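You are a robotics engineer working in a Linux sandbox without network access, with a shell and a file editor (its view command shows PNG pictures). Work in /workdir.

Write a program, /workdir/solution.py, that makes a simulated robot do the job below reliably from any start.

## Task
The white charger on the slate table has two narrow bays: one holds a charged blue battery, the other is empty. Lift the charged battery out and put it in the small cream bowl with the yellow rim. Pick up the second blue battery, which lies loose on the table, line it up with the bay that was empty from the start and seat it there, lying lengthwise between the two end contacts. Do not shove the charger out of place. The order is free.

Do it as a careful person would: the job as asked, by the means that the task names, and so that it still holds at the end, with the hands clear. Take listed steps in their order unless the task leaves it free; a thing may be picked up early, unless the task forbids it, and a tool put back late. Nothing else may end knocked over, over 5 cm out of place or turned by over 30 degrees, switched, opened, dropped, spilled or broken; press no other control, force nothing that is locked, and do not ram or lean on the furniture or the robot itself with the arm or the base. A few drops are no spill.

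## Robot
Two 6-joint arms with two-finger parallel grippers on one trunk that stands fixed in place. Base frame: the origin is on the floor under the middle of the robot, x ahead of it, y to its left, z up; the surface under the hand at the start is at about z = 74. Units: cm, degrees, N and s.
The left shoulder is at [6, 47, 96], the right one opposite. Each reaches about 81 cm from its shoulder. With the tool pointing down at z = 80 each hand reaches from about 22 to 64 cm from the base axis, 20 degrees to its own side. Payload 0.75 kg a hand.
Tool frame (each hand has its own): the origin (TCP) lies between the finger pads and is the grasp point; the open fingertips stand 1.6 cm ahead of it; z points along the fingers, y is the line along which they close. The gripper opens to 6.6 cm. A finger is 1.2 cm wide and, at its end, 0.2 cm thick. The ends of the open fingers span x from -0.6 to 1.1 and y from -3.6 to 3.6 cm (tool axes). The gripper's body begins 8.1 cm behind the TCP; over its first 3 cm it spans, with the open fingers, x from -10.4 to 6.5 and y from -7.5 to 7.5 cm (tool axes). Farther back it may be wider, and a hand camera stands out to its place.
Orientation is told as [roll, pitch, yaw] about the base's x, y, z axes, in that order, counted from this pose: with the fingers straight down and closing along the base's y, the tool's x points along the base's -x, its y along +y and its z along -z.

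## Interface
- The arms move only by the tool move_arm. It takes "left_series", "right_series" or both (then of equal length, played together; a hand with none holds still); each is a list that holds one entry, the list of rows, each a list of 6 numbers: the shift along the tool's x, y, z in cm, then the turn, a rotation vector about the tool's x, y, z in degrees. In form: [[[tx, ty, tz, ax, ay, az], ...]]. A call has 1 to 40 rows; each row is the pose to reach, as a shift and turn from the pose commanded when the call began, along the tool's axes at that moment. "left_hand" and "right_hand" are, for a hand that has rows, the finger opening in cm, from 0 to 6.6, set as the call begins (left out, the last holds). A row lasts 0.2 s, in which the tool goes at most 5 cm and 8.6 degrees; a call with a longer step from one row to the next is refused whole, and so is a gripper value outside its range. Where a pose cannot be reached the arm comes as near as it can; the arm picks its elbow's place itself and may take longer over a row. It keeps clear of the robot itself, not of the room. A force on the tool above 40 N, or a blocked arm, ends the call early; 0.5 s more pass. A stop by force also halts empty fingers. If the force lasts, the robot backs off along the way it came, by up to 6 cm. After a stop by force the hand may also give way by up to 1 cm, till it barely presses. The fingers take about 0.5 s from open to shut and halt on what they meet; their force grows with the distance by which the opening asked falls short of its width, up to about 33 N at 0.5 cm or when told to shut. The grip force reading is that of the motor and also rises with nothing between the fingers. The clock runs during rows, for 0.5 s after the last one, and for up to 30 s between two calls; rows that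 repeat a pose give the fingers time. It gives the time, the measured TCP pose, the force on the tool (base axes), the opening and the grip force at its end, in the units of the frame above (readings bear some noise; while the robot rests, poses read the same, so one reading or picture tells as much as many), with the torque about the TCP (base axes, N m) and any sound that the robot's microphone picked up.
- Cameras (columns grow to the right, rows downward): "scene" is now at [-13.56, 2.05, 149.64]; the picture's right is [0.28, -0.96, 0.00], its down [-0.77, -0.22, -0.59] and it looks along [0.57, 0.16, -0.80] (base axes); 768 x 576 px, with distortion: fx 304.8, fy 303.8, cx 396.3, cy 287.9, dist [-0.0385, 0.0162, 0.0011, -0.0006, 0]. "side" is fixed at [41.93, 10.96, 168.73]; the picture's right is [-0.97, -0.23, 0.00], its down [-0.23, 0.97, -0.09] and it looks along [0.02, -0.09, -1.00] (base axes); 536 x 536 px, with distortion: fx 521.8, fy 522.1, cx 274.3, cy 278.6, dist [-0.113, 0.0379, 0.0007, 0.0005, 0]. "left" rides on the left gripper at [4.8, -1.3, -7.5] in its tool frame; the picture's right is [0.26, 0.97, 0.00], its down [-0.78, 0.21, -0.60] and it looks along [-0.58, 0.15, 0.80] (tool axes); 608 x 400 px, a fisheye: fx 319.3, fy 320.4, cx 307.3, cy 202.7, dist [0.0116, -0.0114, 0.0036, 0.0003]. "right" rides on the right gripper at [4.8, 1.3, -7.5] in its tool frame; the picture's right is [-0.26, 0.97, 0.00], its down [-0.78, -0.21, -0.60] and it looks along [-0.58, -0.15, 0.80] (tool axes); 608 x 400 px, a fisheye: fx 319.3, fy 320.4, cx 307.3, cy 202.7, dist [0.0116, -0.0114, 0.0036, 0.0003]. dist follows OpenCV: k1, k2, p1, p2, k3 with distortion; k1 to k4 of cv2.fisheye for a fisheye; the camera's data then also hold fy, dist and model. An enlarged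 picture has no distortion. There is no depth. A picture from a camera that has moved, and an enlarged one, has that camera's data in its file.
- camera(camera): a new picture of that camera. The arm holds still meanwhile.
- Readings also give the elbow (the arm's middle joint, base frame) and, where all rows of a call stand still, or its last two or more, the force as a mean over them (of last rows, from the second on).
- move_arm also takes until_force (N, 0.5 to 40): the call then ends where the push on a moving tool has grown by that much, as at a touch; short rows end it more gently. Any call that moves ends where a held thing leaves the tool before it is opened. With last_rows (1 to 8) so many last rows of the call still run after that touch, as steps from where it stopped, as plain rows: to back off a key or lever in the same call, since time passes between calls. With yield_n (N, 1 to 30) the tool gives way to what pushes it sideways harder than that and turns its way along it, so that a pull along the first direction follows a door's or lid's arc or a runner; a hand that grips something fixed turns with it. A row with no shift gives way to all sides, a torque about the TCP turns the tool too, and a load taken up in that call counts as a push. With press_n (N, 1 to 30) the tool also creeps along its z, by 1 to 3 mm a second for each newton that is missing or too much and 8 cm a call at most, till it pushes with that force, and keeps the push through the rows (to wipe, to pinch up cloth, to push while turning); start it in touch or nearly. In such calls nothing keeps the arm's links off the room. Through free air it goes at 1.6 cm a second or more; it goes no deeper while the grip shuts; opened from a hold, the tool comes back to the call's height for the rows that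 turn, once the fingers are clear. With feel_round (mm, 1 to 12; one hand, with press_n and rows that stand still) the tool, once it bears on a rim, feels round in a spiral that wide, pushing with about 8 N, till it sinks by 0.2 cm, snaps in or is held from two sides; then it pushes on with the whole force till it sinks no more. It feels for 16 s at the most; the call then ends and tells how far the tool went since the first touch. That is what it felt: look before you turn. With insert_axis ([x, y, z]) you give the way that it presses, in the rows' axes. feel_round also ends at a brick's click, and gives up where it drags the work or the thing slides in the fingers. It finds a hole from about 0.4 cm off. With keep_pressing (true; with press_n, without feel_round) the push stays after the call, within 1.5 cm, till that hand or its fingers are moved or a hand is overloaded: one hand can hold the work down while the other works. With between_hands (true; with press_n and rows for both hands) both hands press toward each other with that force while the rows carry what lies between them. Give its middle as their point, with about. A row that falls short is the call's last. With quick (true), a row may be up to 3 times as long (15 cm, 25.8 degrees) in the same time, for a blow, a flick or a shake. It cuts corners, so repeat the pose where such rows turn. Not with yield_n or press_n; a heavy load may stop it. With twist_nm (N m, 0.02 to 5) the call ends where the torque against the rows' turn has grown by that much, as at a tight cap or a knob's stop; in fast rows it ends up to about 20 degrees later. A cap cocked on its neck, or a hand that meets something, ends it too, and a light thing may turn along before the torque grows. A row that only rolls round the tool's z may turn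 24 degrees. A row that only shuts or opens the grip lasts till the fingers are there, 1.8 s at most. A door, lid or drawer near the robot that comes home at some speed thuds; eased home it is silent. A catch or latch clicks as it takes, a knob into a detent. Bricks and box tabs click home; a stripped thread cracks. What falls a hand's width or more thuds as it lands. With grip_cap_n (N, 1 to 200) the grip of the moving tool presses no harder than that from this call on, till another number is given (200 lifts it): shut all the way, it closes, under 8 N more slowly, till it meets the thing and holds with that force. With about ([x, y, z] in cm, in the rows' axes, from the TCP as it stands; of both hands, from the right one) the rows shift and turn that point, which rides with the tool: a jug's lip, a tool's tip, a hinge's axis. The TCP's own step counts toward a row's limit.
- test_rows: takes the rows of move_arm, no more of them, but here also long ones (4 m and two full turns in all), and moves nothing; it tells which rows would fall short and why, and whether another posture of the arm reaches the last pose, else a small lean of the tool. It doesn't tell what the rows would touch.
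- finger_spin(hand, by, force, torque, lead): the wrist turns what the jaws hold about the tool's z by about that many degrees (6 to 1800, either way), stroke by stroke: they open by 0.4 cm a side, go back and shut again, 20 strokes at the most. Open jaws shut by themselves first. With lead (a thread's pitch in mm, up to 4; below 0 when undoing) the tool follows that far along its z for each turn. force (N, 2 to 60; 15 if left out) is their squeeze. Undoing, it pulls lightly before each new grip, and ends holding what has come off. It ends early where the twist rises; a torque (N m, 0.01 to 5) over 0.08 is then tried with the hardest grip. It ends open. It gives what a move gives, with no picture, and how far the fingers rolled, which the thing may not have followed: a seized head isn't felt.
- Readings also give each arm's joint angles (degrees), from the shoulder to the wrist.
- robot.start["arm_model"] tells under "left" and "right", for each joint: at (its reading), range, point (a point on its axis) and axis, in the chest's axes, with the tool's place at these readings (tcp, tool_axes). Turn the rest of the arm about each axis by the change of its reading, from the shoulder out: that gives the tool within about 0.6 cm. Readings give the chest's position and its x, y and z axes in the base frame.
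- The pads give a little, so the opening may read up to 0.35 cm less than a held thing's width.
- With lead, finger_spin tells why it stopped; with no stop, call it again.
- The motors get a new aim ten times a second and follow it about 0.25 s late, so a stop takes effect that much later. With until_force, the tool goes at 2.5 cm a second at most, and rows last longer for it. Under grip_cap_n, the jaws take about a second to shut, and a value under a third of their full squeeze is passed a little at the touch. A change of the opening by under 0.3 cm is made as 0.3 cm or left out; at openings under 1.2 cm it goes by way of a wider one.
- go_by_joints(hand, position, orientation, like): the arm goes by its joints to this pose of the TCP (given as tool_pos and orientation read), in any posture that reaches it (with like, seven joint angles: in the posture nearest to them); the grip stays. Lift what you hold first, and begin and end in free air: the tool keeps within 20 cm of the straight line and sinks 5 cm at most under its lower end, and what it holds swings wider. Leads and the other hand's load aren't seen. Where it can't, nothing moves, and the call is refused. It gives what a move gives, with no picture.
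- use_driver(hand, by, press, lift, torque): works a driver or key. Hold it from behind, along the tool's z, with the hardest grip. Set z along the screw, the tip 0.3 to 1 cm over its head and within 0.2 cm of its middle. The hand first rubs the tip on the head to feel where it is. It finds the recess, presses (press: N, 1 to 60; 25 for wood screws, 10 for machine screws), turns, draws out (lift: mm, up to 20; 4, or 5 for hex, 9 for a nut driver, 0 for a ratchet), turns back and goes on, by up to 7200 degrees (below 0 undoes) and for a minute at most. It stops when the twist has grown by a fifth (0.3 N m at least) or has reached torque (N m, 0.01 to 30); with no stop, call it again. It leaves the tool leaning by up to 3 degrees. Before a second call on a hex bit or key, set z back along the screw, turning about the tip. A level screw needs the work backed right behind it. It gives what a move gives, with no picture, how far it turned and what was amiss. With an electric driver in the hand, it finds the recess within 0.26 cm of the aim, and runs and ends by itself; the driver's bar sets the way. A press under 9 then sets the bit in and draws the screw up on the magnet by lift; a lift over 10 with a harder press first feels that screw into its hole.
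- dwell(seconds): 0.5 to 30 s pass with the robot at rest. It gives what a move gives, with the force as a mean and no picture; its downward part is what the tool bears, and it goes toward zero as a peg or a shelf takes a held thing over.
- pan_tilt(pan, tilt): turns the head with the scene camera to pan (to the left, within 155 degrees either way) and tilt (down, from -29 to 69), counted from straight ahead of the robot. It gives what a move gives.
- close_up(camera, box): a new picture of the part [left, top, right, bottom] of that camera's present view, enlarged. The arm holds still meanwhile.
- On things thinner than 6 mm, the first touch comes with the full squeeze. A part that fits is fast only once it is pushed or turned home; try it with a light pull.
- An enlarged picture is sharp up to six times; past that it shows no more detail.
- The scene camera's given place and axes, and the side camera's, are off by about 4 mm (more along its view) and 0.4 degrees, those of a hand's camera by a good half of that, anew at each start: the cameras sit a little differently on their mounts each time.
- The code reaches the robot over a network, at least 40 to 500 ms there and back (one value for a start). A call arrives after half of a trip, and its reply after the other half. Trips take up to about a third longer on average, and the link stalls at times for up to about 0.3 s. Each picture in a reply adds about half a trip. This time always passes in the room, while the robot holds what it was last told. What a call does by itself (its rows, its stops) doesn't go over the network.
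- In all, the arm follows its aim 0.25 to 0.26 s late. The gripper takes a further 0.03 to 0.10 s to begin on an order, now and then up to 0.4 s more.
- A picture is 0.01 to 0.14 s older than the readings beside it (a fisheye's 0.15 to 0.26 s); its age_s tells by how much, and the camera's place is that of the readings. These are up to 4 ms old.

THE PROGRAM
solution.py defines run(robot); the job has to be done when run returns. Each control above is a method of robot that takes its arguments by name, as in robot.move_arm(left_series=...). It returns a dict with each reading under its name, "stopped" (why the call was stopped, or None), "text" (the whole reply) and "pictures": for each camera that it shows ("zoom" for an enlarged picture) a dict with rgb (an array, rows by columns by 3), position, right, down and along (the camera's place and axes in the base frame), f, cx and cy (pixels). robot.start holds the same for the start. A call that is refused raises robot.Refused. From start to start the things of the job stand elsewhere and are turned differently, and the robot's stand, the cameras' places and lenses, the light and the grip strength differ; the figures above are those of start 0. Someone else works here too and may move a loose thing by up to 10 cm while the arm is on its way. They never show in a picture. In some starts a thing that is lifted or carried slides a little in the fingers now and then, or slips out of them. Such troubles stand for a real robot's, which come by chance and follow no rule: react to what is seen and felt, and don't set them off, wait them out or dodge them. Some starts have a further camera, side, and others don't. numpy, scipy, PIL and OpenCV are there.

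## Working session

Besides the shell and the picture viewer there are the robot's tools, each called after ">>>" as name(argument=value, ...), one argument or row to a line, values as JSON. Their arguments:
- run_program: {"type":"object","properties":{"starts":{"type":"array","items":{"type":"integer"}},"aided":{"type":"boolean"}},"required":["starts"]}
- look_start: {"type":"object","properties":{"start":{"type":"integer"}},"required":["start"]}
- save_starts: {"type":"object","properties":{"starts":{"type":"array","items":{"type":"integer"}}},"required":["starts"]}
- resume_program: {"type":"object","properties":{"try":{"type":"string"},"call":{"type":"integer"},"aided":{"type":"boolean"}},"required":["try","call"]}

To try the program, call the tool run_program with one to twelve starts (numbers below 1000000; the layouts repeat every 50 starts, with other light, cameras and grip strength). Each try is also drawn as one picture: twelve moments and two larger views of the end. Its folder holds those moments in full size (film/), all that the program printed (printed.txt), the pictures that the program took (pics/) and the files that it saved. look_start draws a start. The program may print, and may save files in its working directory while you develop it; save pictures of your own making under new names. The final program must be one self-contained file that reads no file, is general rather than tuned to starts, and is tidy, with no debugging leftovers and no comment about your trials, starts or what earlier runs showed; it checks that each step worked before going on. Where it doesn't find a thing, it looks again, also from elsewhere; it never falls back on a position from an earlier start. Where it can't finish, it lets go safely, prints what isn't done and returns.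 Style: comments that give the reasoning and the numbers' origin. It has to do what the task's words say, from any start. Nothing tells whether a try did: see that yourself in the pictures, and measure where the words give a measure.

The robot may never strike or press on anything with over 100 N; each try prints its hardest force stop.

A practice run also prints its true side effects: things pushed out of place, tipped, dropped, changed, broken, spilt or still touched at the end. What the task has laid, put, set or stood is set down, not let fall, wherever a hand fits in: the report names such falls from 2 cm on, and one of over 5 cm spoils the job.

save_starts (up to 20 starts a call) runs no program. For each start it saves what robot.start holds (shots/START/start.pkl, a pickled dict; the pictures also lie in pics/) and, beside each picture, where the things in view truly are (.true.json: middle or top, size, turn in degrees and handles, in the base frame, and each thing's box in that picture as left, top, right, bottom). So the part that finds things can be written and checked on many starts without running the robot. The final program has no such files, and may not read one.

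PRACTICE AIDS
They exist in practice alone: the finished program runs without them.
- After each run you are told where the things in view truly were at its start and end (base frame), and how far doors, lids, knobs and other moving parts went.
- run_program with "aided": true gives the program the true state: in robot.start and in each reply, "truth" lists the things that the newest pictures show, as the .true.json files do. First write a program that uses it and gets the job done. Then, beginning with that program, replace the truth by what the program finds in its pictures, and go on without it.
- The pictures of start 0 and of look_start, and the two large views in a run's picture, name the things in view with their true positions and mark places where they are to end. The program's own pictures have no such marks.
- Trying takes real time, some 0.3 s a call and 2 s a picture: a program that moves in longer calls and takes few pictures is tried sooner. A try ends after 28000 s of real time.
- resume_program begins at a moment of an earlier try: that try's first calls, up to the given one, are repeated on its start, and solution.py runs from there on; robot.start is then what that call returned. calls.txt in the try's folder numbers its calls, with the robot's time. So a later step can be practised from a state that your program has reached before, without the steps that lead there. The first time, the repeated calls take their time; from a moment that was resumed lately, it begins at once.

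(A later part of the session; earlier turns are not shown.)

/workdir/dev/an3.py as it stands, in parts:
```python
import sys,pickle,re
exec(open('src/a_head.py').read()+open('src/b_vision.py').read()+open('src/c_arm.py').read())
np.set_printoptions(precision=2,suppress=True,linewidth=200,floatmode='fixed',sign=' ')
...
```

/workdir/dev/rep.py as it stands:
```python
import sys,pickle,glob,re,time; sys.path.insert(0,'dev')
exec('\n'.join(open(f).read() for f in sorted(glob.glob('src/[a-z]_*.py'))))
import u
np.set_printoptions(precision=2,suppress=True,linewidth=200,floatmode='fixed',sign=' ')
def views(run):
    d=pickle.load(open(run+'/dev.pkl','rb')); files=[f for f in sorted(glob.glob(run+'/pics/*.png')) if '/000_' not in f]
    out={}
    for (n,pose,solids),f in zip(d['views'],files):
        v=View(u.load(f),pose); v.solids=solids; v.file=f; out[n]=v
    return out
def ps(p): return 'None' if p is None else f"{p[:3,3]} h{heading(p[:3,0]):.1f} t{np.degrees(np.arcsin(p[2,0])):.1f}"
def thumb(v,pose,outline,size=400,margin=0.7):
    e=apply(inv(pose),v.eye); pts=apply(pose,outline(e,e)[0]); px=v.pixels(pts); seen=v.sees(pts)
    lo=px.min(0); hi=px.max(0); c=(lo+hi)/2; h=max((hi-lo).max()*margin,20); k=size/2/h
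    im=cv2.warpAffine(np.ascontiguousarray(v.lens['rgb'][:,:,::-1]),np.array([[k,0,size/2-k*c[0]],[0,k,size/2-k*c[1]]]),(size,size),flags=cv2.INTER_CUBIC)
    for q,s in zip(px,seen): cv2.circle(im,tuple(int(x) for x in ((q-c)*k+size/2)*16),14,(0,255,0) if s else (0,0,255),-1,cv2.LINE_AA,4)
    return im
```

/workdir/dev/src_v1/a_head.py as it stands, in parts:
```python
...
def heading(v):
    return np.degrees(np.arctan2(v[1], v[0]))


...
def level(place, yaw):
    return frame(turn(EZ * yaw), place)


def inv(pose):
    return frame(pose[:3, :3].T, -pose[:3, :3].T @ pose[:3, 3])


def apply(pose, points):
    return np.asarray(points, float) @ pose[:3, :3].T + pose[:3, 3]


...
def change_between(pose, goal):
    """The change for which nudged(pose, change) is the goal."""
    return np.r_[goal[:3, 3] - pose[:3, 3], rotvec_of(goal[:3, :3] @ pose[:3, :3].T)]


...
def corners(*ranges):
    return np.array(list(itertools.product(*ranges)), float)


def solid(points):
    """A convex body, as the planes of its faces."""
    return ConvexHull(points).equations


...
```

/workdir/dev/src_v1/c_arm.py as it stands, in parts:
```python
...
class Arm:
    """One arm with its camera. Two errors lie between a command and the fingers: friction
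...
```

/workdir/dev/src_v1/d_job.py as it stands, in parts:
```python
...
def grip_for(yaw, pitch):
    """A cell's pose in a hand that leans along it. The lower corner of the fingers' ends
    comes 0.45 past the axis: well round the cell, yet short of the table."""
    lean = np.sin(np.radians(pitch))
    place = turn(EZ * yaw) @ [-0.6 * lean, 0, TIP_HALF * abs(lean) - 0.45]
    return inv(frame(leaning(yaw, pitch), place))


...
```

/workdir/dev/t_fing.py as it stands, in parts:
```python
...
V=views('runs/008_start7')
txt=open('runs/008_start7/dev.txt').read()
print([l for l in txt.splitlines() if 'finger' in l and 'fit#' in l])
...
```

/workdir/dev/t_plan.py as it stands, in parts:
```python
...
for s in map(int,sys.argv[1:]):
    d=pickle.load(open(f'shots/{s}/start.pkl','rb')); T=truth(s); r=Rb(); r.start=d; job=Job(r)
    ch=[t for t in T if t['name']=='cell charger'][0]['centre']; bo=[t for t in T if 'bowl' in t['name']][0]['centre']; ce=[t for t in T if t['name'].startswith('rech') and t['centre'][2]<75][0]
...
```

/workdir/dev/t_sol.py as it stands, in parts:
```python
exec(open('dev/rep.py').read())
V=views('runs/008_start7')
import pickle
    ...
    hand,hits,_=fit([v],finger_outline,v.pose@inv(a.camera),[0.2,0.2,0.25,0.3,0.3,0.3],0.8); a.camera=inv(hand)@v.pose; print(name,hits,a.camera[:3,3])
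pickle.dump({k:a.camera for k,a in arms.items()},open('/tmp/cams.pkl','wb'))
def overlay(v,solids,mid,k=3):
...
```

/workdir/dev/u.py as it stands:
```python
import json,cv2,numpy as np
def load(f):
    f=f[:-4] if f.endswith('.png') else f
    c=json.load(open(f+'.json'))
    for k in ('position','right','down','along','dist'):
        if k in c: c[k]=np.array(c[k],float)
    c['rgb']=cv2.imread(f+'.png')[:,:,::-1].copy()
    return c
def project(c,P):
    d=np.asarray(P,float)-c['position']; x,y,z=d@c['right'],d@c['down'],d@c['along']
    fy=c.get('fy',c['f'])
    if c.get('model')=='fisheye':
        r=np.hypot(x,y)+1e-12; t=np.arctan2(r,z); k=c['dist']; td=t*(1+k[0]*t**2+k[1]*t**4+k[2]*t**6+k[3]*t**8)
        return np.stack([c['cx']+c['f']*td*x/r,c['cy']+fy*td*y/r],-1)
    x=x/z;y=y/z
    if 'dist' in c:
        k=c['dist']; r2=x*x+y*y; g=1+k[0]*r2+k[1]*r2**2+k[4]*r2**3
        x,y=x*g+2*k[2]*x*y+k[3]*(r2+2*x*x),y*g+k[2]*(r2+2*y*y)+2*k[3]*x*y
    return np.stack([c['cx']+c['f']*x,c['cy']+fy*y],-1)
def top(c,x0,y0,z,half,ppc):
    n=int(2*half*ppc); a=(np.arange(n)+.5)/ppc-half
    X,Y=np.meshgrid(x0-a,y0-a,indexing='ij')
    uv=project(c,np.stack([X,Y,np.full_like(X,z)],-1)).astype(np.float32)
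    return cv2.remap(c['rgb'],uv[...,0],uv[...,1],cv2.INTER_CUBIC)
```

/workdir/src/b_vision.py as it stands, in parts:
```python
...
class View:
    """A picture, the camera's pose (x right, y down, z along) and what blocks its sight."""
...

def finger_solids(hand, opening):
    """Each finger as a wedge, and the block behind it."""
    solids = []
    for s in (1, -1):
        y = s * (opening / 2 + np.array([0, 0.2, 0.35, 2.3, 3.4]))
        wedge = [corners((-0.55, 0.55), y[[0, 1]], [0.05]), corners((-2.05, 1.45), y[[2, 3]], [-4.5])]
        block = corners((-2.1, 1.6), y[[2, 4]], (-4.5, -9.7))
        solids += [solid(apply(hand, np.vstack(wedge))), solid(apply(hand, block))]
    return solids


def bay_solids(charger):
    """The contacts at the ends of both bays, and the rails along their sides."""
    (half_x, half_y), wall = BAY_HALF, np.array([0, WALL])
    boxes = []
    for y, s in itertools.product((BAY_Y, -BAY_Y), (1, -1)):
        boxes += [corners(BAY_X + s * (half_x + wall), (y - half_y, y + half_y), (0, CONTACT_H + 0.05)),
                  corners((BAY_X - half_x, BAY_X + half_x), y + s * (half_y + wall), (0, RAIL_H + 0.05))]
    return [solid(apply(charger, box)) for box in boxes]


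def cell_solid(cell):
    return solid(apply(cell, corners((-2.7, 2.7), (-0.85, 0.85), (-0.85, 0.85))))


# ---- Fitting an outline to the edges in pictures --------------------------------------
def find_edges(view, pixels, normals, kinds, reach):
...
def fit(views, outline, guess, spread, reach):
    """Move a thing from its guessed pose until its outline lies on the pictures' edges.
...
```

View /tmp/a.png

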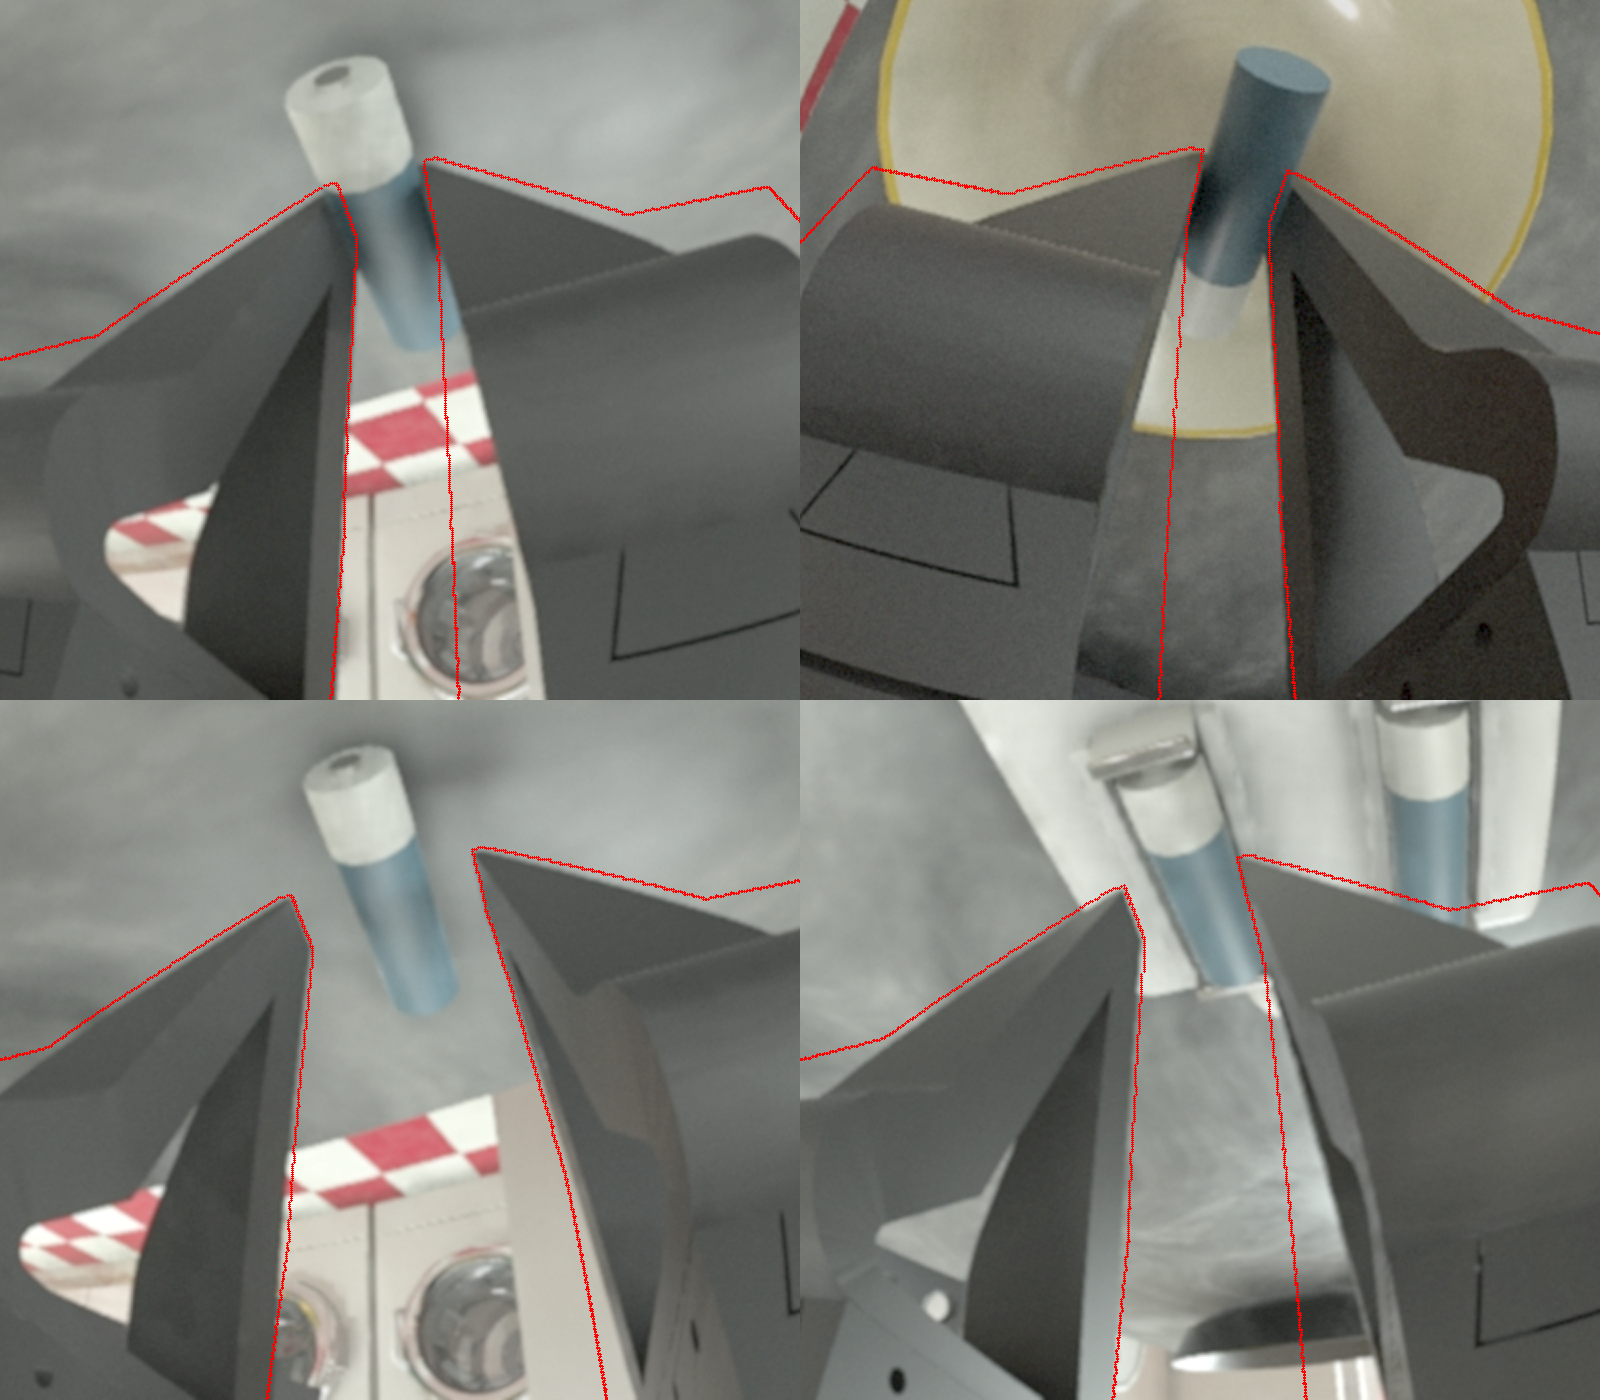

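```bash
cd /workdir && python3 - <<'E'
p='src/b_vision.py'; s=open(p).read()
old=s[s.index('def finger_solids'):s.index('def bay_solids')]
new='''def finger_solids(hand, opening):
    """Each finger as a wedge and the block behind it, from three of its cross-sections."""
    solids = []
    for s in (1, -1):
        tip, root, base = (corners(xs, s * (opening / 2 + np.array(ys)), [z]) for xs, ys, z in (
            ((-0.55, 0.55), (0, 0.2), 0.05), ((-2.05, 1.5), (0.4, 2.3), -4.5),
            ((-2.1, 1.5), (0.85, 4.0), -9.7)))
        knuckle = corners((-2.05, 1.5), [s * (opening / 2 + 3.4)], [-4.5])
        solids += [solid(apply(hand, np.vstack(part))) for part in ((tip, root), (root, knuckle, base))]
    return solids


'''
s=s.replace(old,new)
open(p,'w').write(s)
E
python3 dev/t_sol.py
cat > dev/t_cam.py <<'E'
exec(open('dev/rep.py').read())
R={'left':[],'right':[]}
for s in range(40):
    st=pickle.load(open(f'shots/{s}/start.pkl','rb'))
    for name in R:
        a=Arm(None,name,dict(st)); v=View(st['pictures'][name]); c0=a.camera
        hand,hits,_=fit([v],finger_outline,a.hand,[0.2,0.2,0.25,0.3,0.3,0.3],0.8); c=inv(hand)@v.pose
        R[name].append(np.r_[change_between(c0,c),hits])
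for k,r in R.items(): r=np.array(r); print(k,r.mean(0),r.std(0),r[:,6].min())
E
python3 dev/t_cam.py
```

```text
left 100 [ 4.48 -1.56 -9.54]
right 83 [ 4.48  1.62 -9.19]
left [-0.05  0.01 -0.01 -0.01 -0.02 -0.08 98.08] [ 0.18  0.11  0.23  0.08  0.07  0.12  3.82] 87.0
right [ 0.00  0.00 -0.11 -0.04 -0.01  0.02 96.22] [ 0.18  0.18  0.25  0.08  0.06  0.12  5.60] 82.0
```

View /tmp/a.png

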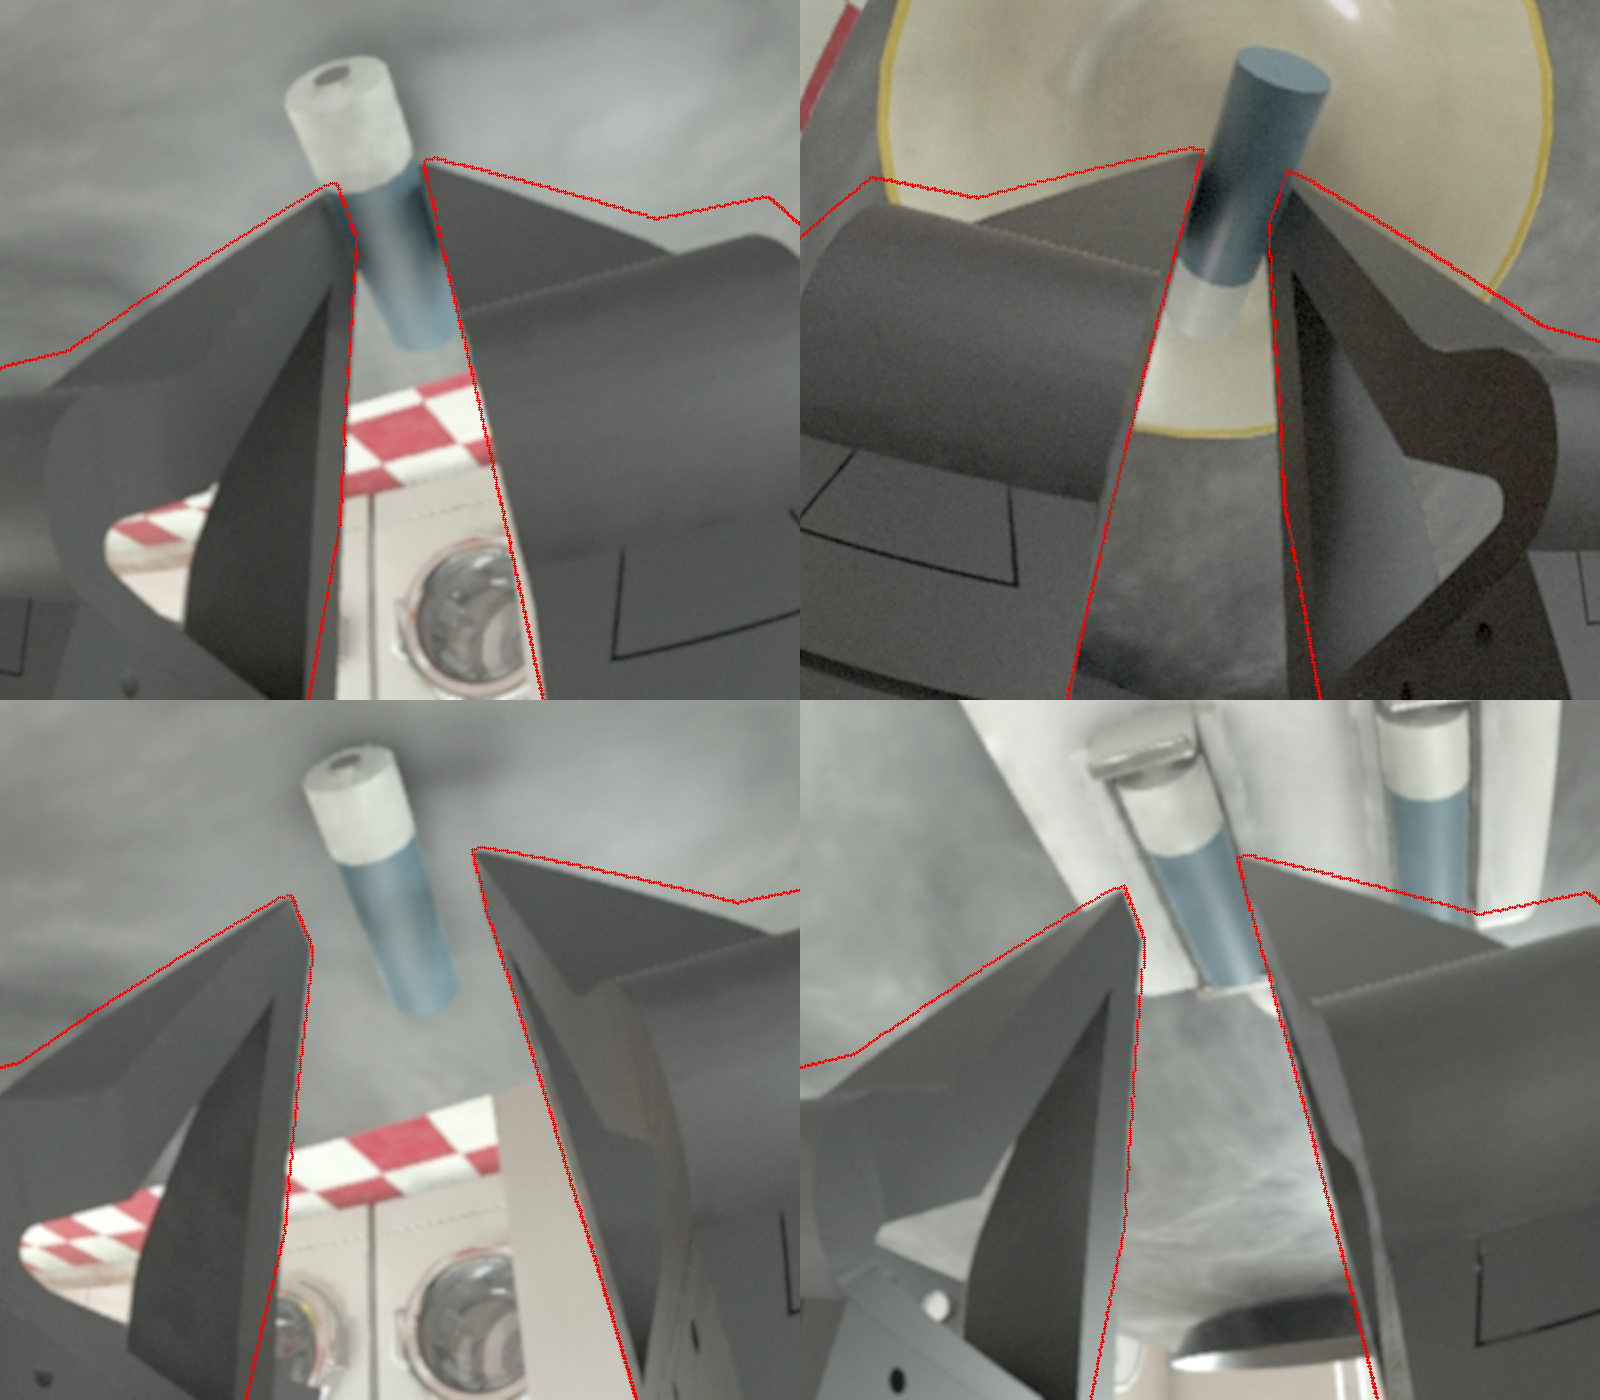

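```bash
cd /workdir && cat > dev/t_st.py <<'E'
exec(open('dev/rep.py').read())
run='runs/008_start7'; V=views(run); cams=pickle.load(open('/tmp/cams.pkl','rb'))
C=level([44.33,-5.17,76],-0.3); txt=open(run+'/dev.txt').read().splitlines()
truth={}; last=None
for l in txt:
    if 'truth' in l: last=eval(l[l.index('['):])
    m=re.search(r'fit#(\d+)',l)
    if m: truth[int(m.group(1))]=last
pairs=[n for n in V if n+1 in V and V[n].file.endswith('right.png') and V[n+1].file.endswith('zoom.png')]
held0=grip_for(0,10); T=[]
for n in pairs:
    w,o=V[n],V[n+1]; tr=truth[n][1]
    guess=level(np.array(tr[0])+[-0.29,-0.17,0],tr[1]+90)
    held=grip_for(0,10 if n<92 else 20)
    # start from a hand pose that agrees with the truth to some mm
    hand=w.pose@inv(cams['right']); hand[:3,3]+=guess[:3,3]-(hand@held)[:3,3]; w.pose=hand@cams['right']
    w.solids=finger_solids(hand,1.45)+[cell_solid(hand@held)]
    c1,h,s=fit([w],charger_outline,C,[0.5,0.5,0.5,4,4,4],0.9)
    c1,h,s=fit([w],charger_outline,c1,[0.5,0.5,0.5,4,4,4],0.3)
    t1=thumb(w,c1,charger_outline,300,0.55)
    w.pose=C@inv(c1)@w.pose; hand=w.pose@inv(cams['right'])
    w.solids=finger_solids(hand,1.45)+bay_solids(C)
    o.solids=finger_solids(o.pose@inv(cams['left']),6.6)+w.solids
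    g=hand@held
    one,h1,s1=fit([w],cell_outline,g,[0.5,0.1,0.4,0.01,8,2],0.4)
    two,h2,s2=fit([w,o],cell_outline,one,[0.5,0.2,0.4,0.01,8,2],0.25)
    def hs(c): l=inv(hand)@c; return f"{l[:3,3]} p{np.degrees(np.arcsin(l[2,0])):5.1f} y{np.degrees(np.arcsin(l[1,0])):4.1f}"
    print(n,f"ch {h}/{s} one {h1}/{s1}",hs(one),f"two {h2}/{s2}",hs(two),'err',two[:3,3]-guess[:3,3],f"h {heading(two[:3,0]):.1f}/{tr[1]+90} t {np.degrees(np.arcsin(two[2,0])):.1f} ({tr[2]})")
    T.append(np.hstack([t1,thumb(w,two,cell_outline,300),thumb(o,two,cell_outline,300)]))
T=T[::3][:10]
cv2.imwrite('/tmp/a.png',np.hstack([np.vstack(T[:5]),np.vstack(T[5:10])]))
E
python3 dev/t_st.py
```

```text
35 ch 102/102 one 82/92 [-0.03 -0.05 -0.47] p 11.3 y-0.4 two 116/154 [ 0.01 -0.04 -0.56] p 11.7 y-0.8 err [-0.01 -0.09 -0.10] h -1.0/0.0 t 3.0 (5)
39 ch 125/125 one 76/85 [-0.00 -0.00 -0.54] p 11.4 y 0.9 two 107/143 [ 0.02 -0.04 -0.59] p 11.4 y-0.5 err [-0.05  0.03 -0.12] h -0.4/0.0 t 0.4 (4)
44 ch 132/132 one 69/85 [-0.01 -0.01 -0.53] p 11.5 y 0.9 two 95/145 [ 0.02 -0.04 -0.60] p 11.6 y-0.3 err [ 0.01 -0.02 -0.01] h -0.1/0.0 t -1.6 (5)
48 ch 128/128 one 68/90 [-0.01 -0.03 -0.52] p 11.2 y-0.0 two 110/146 [ 0.02 -0.04 -0.59] p 11.6 y-0.6 err [-0.03 -0.05 -0.07] h -0.3/0.0 t -1.4 (4)
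51 ch 129/129 one 74/86 [-0.00 -0.01 -0.54] p 11.4 y 0.7 two 96/139 [ 0.01 -0.03 -0.59] p 11.3 y-0.4 err [ 0.03  0.04 -0.12] h -0.1/0.0 t -1.5 (4)
57 ch 121/121 one 84/95 [-0.01 -0.05 -0.52] p 11.2 y-0.6 two 112/148 [ 0.03 -0.04 -0.59] p 11.6 y-0.6 err [ 0.04 -0.03 -0.09] h -0.0/1.0 t -0.0 (4)
63 ch 107/107 one 72/88 [ 0.00 -0.03 -0.49] p 11.4 y 0.1 two 107/146 [ 0.03 -0.02 -0.56] p 12.0 y 0.1 err [ 0.01 -0.00  0.02] h 4.3/4.0 t 1.0 (4)
97 ch 109/113 one 67/83 [-0.37 -0.05 -0.07] p 20.6 y-0.2 two 96/136 [-0.32 -0.03 -0.15] p 21.5 y 0.0 err [ 0.01 -0.02 -0.10] h 4.9/6.0 t -4.8 (13)
102 ch 98/99 one 71/83 [-0.37 -0.04 -0.08] p 20.4 y-0.1 two 104/135 [-0.34 -0.03 -0.14] p 20.5 y-0.2 err [ 0.06 -0.03 -0.10] h 0.8/1.0 t 1.3 (12)
108 ch 101/103 one 71/85 [-0.37 -0.05 -0.08] p 20.7 y-0.2 two 104/140 [-0.31 -0.06 -0.21] p 20.6 y-1.1 err [-0.06 -0.04 -0.10] h -0.8/1.0 t -0.9 (12)
112 ch 94/96 one 67/82 [-0.37 -0.03 -0.09] p 20.3 y 0.3 two 99/133 [-0.35 -0.02 -0.13] p 20.5 y 0.4 err [ 0.00  0.05 -0.01] h 1.0/1.0 t -0.2 (13)
118 ch 112/117 one 66/85 [-0.37 -0.05 -0.07] p 20.5 y-0.4 two 96/138 [-0.33 -0.05 -0.18] p 20.8 y-0.5 err [ 0.03 -0.06 -0.02] h 5.1/6.0 t 0.2 (12)
121 ch 116/116 one 58/77 [-0.40 -0.06 -0.03] p 20.2 y-0.3 two 82/126 [-0.33 -0.04 -0.15] p 20.8 y-0.4 err [ 0.02  0.01 -0.13] h 5.1/6.0 t -0.1 (13)
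126 ch 95/96 one 66/82 [-0.37 -0.03 -0.09] p 20.4 y 0.1 two 93/137 [-0.35 -0.04 -0.19] p 19.5 y-0.5 err [ 0.03  0.04 -0.05] h 0.1/1.0 t 2.2 (12)
131 ch 117/117 one 67/84 [-0.38 -0.04 -0.07] p 20.3 y-0.1 two 92/135 [-0.33 -0.02 -0.15] p 20.7 y-0.6 err [-0.01  0.07 -0.10] h 0.1/1.0 t 1.0 (13)
136 ch 114/114 one 68/85 [-0.36 -0.05 -0.09] p 20.7 y-0.3 two 97/142 [-0.32 -0.07 -0.20] p 21.0 y-1.2 err [-0.05 -0.06 -0.04] h 2.0/3.0 t -1.2 (12)
141 ch 116/116 one 68/84 [-0.37 -0.05 -0.09] p 20.5 y-0.1 two 99/135 [-0.33 -0.04 -0.18] p 20.7 y-0.2 err [-0.01  0.01 -0.03] h 2.3/3.0 t -3.7 (12)
180 ch 117/117 one 61/86 [-0.26 -0.04 -0.21] p 15.7 y-0.1 two 100/145 [-0.24 -0.04 -0.28] p 15.6 y-0.1 err [ 0.02 -0.06 -0.05] h 1.0/1.0 t -1.7 (1)
186 ch 127/127 one 66/86 [-0.27 -0.04 -0.24] p 14.7 y-0.1 two 100/140 [-0.25 -0.02 -0.32] p 14.3 y 0.2 err [ 0.05  0.05 -0.05] h -0.5/0.0 t 1.6 (1)
192 ch 126/126 one 67/85 [-0.26 -0.03 -0.23] p 15.4 y 0.0 two 118/143 [-0.23 -0.03 -0.30] p 15.6 y-0.4 err [ 0.01 -0.02 -0.04] h -1.1/-1.0 t -2.3 (2)
195 ch 134/134 one 65/85 [-0.26 -0.04 -0.23] p 15.2 y-0.0 two 110/142 [-0.23 -0.03 -0.30] p 15.4 y-0.1 err [ 0.02  0.04 -0.06] h -0.4/0.0 t -2.2 (2)
198 ch 133/133 one 65/80 [-0.26 -0.00 -0.23] p 15.5 y 1.1 two 94/142 [-0.24 -0.05 -0.28] p 15.6 y-0.5 err [-0.00  0.00 -0.07] h -1.0/0.0 t -1.9 (2)
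204 ch 131/131 one 69/86 [-0.27 -0.04 -0.22] p 15.3 y-0.2 two 99/143 [-0.23 -0.02 -0.31] p 15.0 y-0.0 err [ 0.03 -0.03  0.02] h -0.8/-1.0 t -0.7 (1)
209 ch 127/127 one 65/86 [-0.26 -0.04 -0.23] p 15.2 y-0.2 two 93/139 [-0.24 -0.01 -0.35] p 13.8 y 0.2 err [ 0.01  0.05 -0.02] h -0.9/-1.0 t 0.8 (1)
212 ch 114/114 one 65/82 [-0.26 -0.02 -0.21] p 15.4 y 0.2 two 99/144 [-0.22 -0.02 -0.27] p 15.6 y-0.5 err [-0.02 -0.02 -0.02] h 2.6/3.0 t -0.6 (1)
217 ch 108/108 one 69/81 [-0.25 -0.01 -0.21] p 15.6 y 0.8 two 99/140 [-0.22 -0.03 -0.29] p 16.1 y 0.4 err [-0.04 -0.02 -0.05] h 6.7/6.0 t -1.0 (1)
220 ch 108/108 one 62/79 [-0.25 -0.00 -0.21] p 15.7 y 0.9 two 87/136 [-0.23  0.01 -0.27] p 15.4 y 1.3 err [-0.04  0.05 -0.07] h 7.7/7.0 t -0.3 (2)
256 ch 75/83 one 65/80 [-0.25 -0.03  0.21] p 21.9 y 0.3 two 94/141 [-0.20 -0.02  0.11] p 22.5 y 0.4 err [-0.04  0.01 -0.09] h 6.6/6.0 t -0.7 (8)
262 ch 111/111 one 66/80 [-0.22 -0.03  0.16] p 22.1 y-0.3 two 107/137 [-0.20 -0.02  0.08] p 21.9 y-0.5 err [ 0.02 -0.01 -0.05] h 2.8/3.0 t 0.4 (7)
265 ch 115/116 one 54/67 [-0.28 -0.06  0.26] p 21.8 y-0.3 two 87/108 [-0.19 -0.03  0.10] p 22.2 y-0.4 err [ 0.02  0.01 -0.07] h 2.8/3.0 t 0.3 (8)
```

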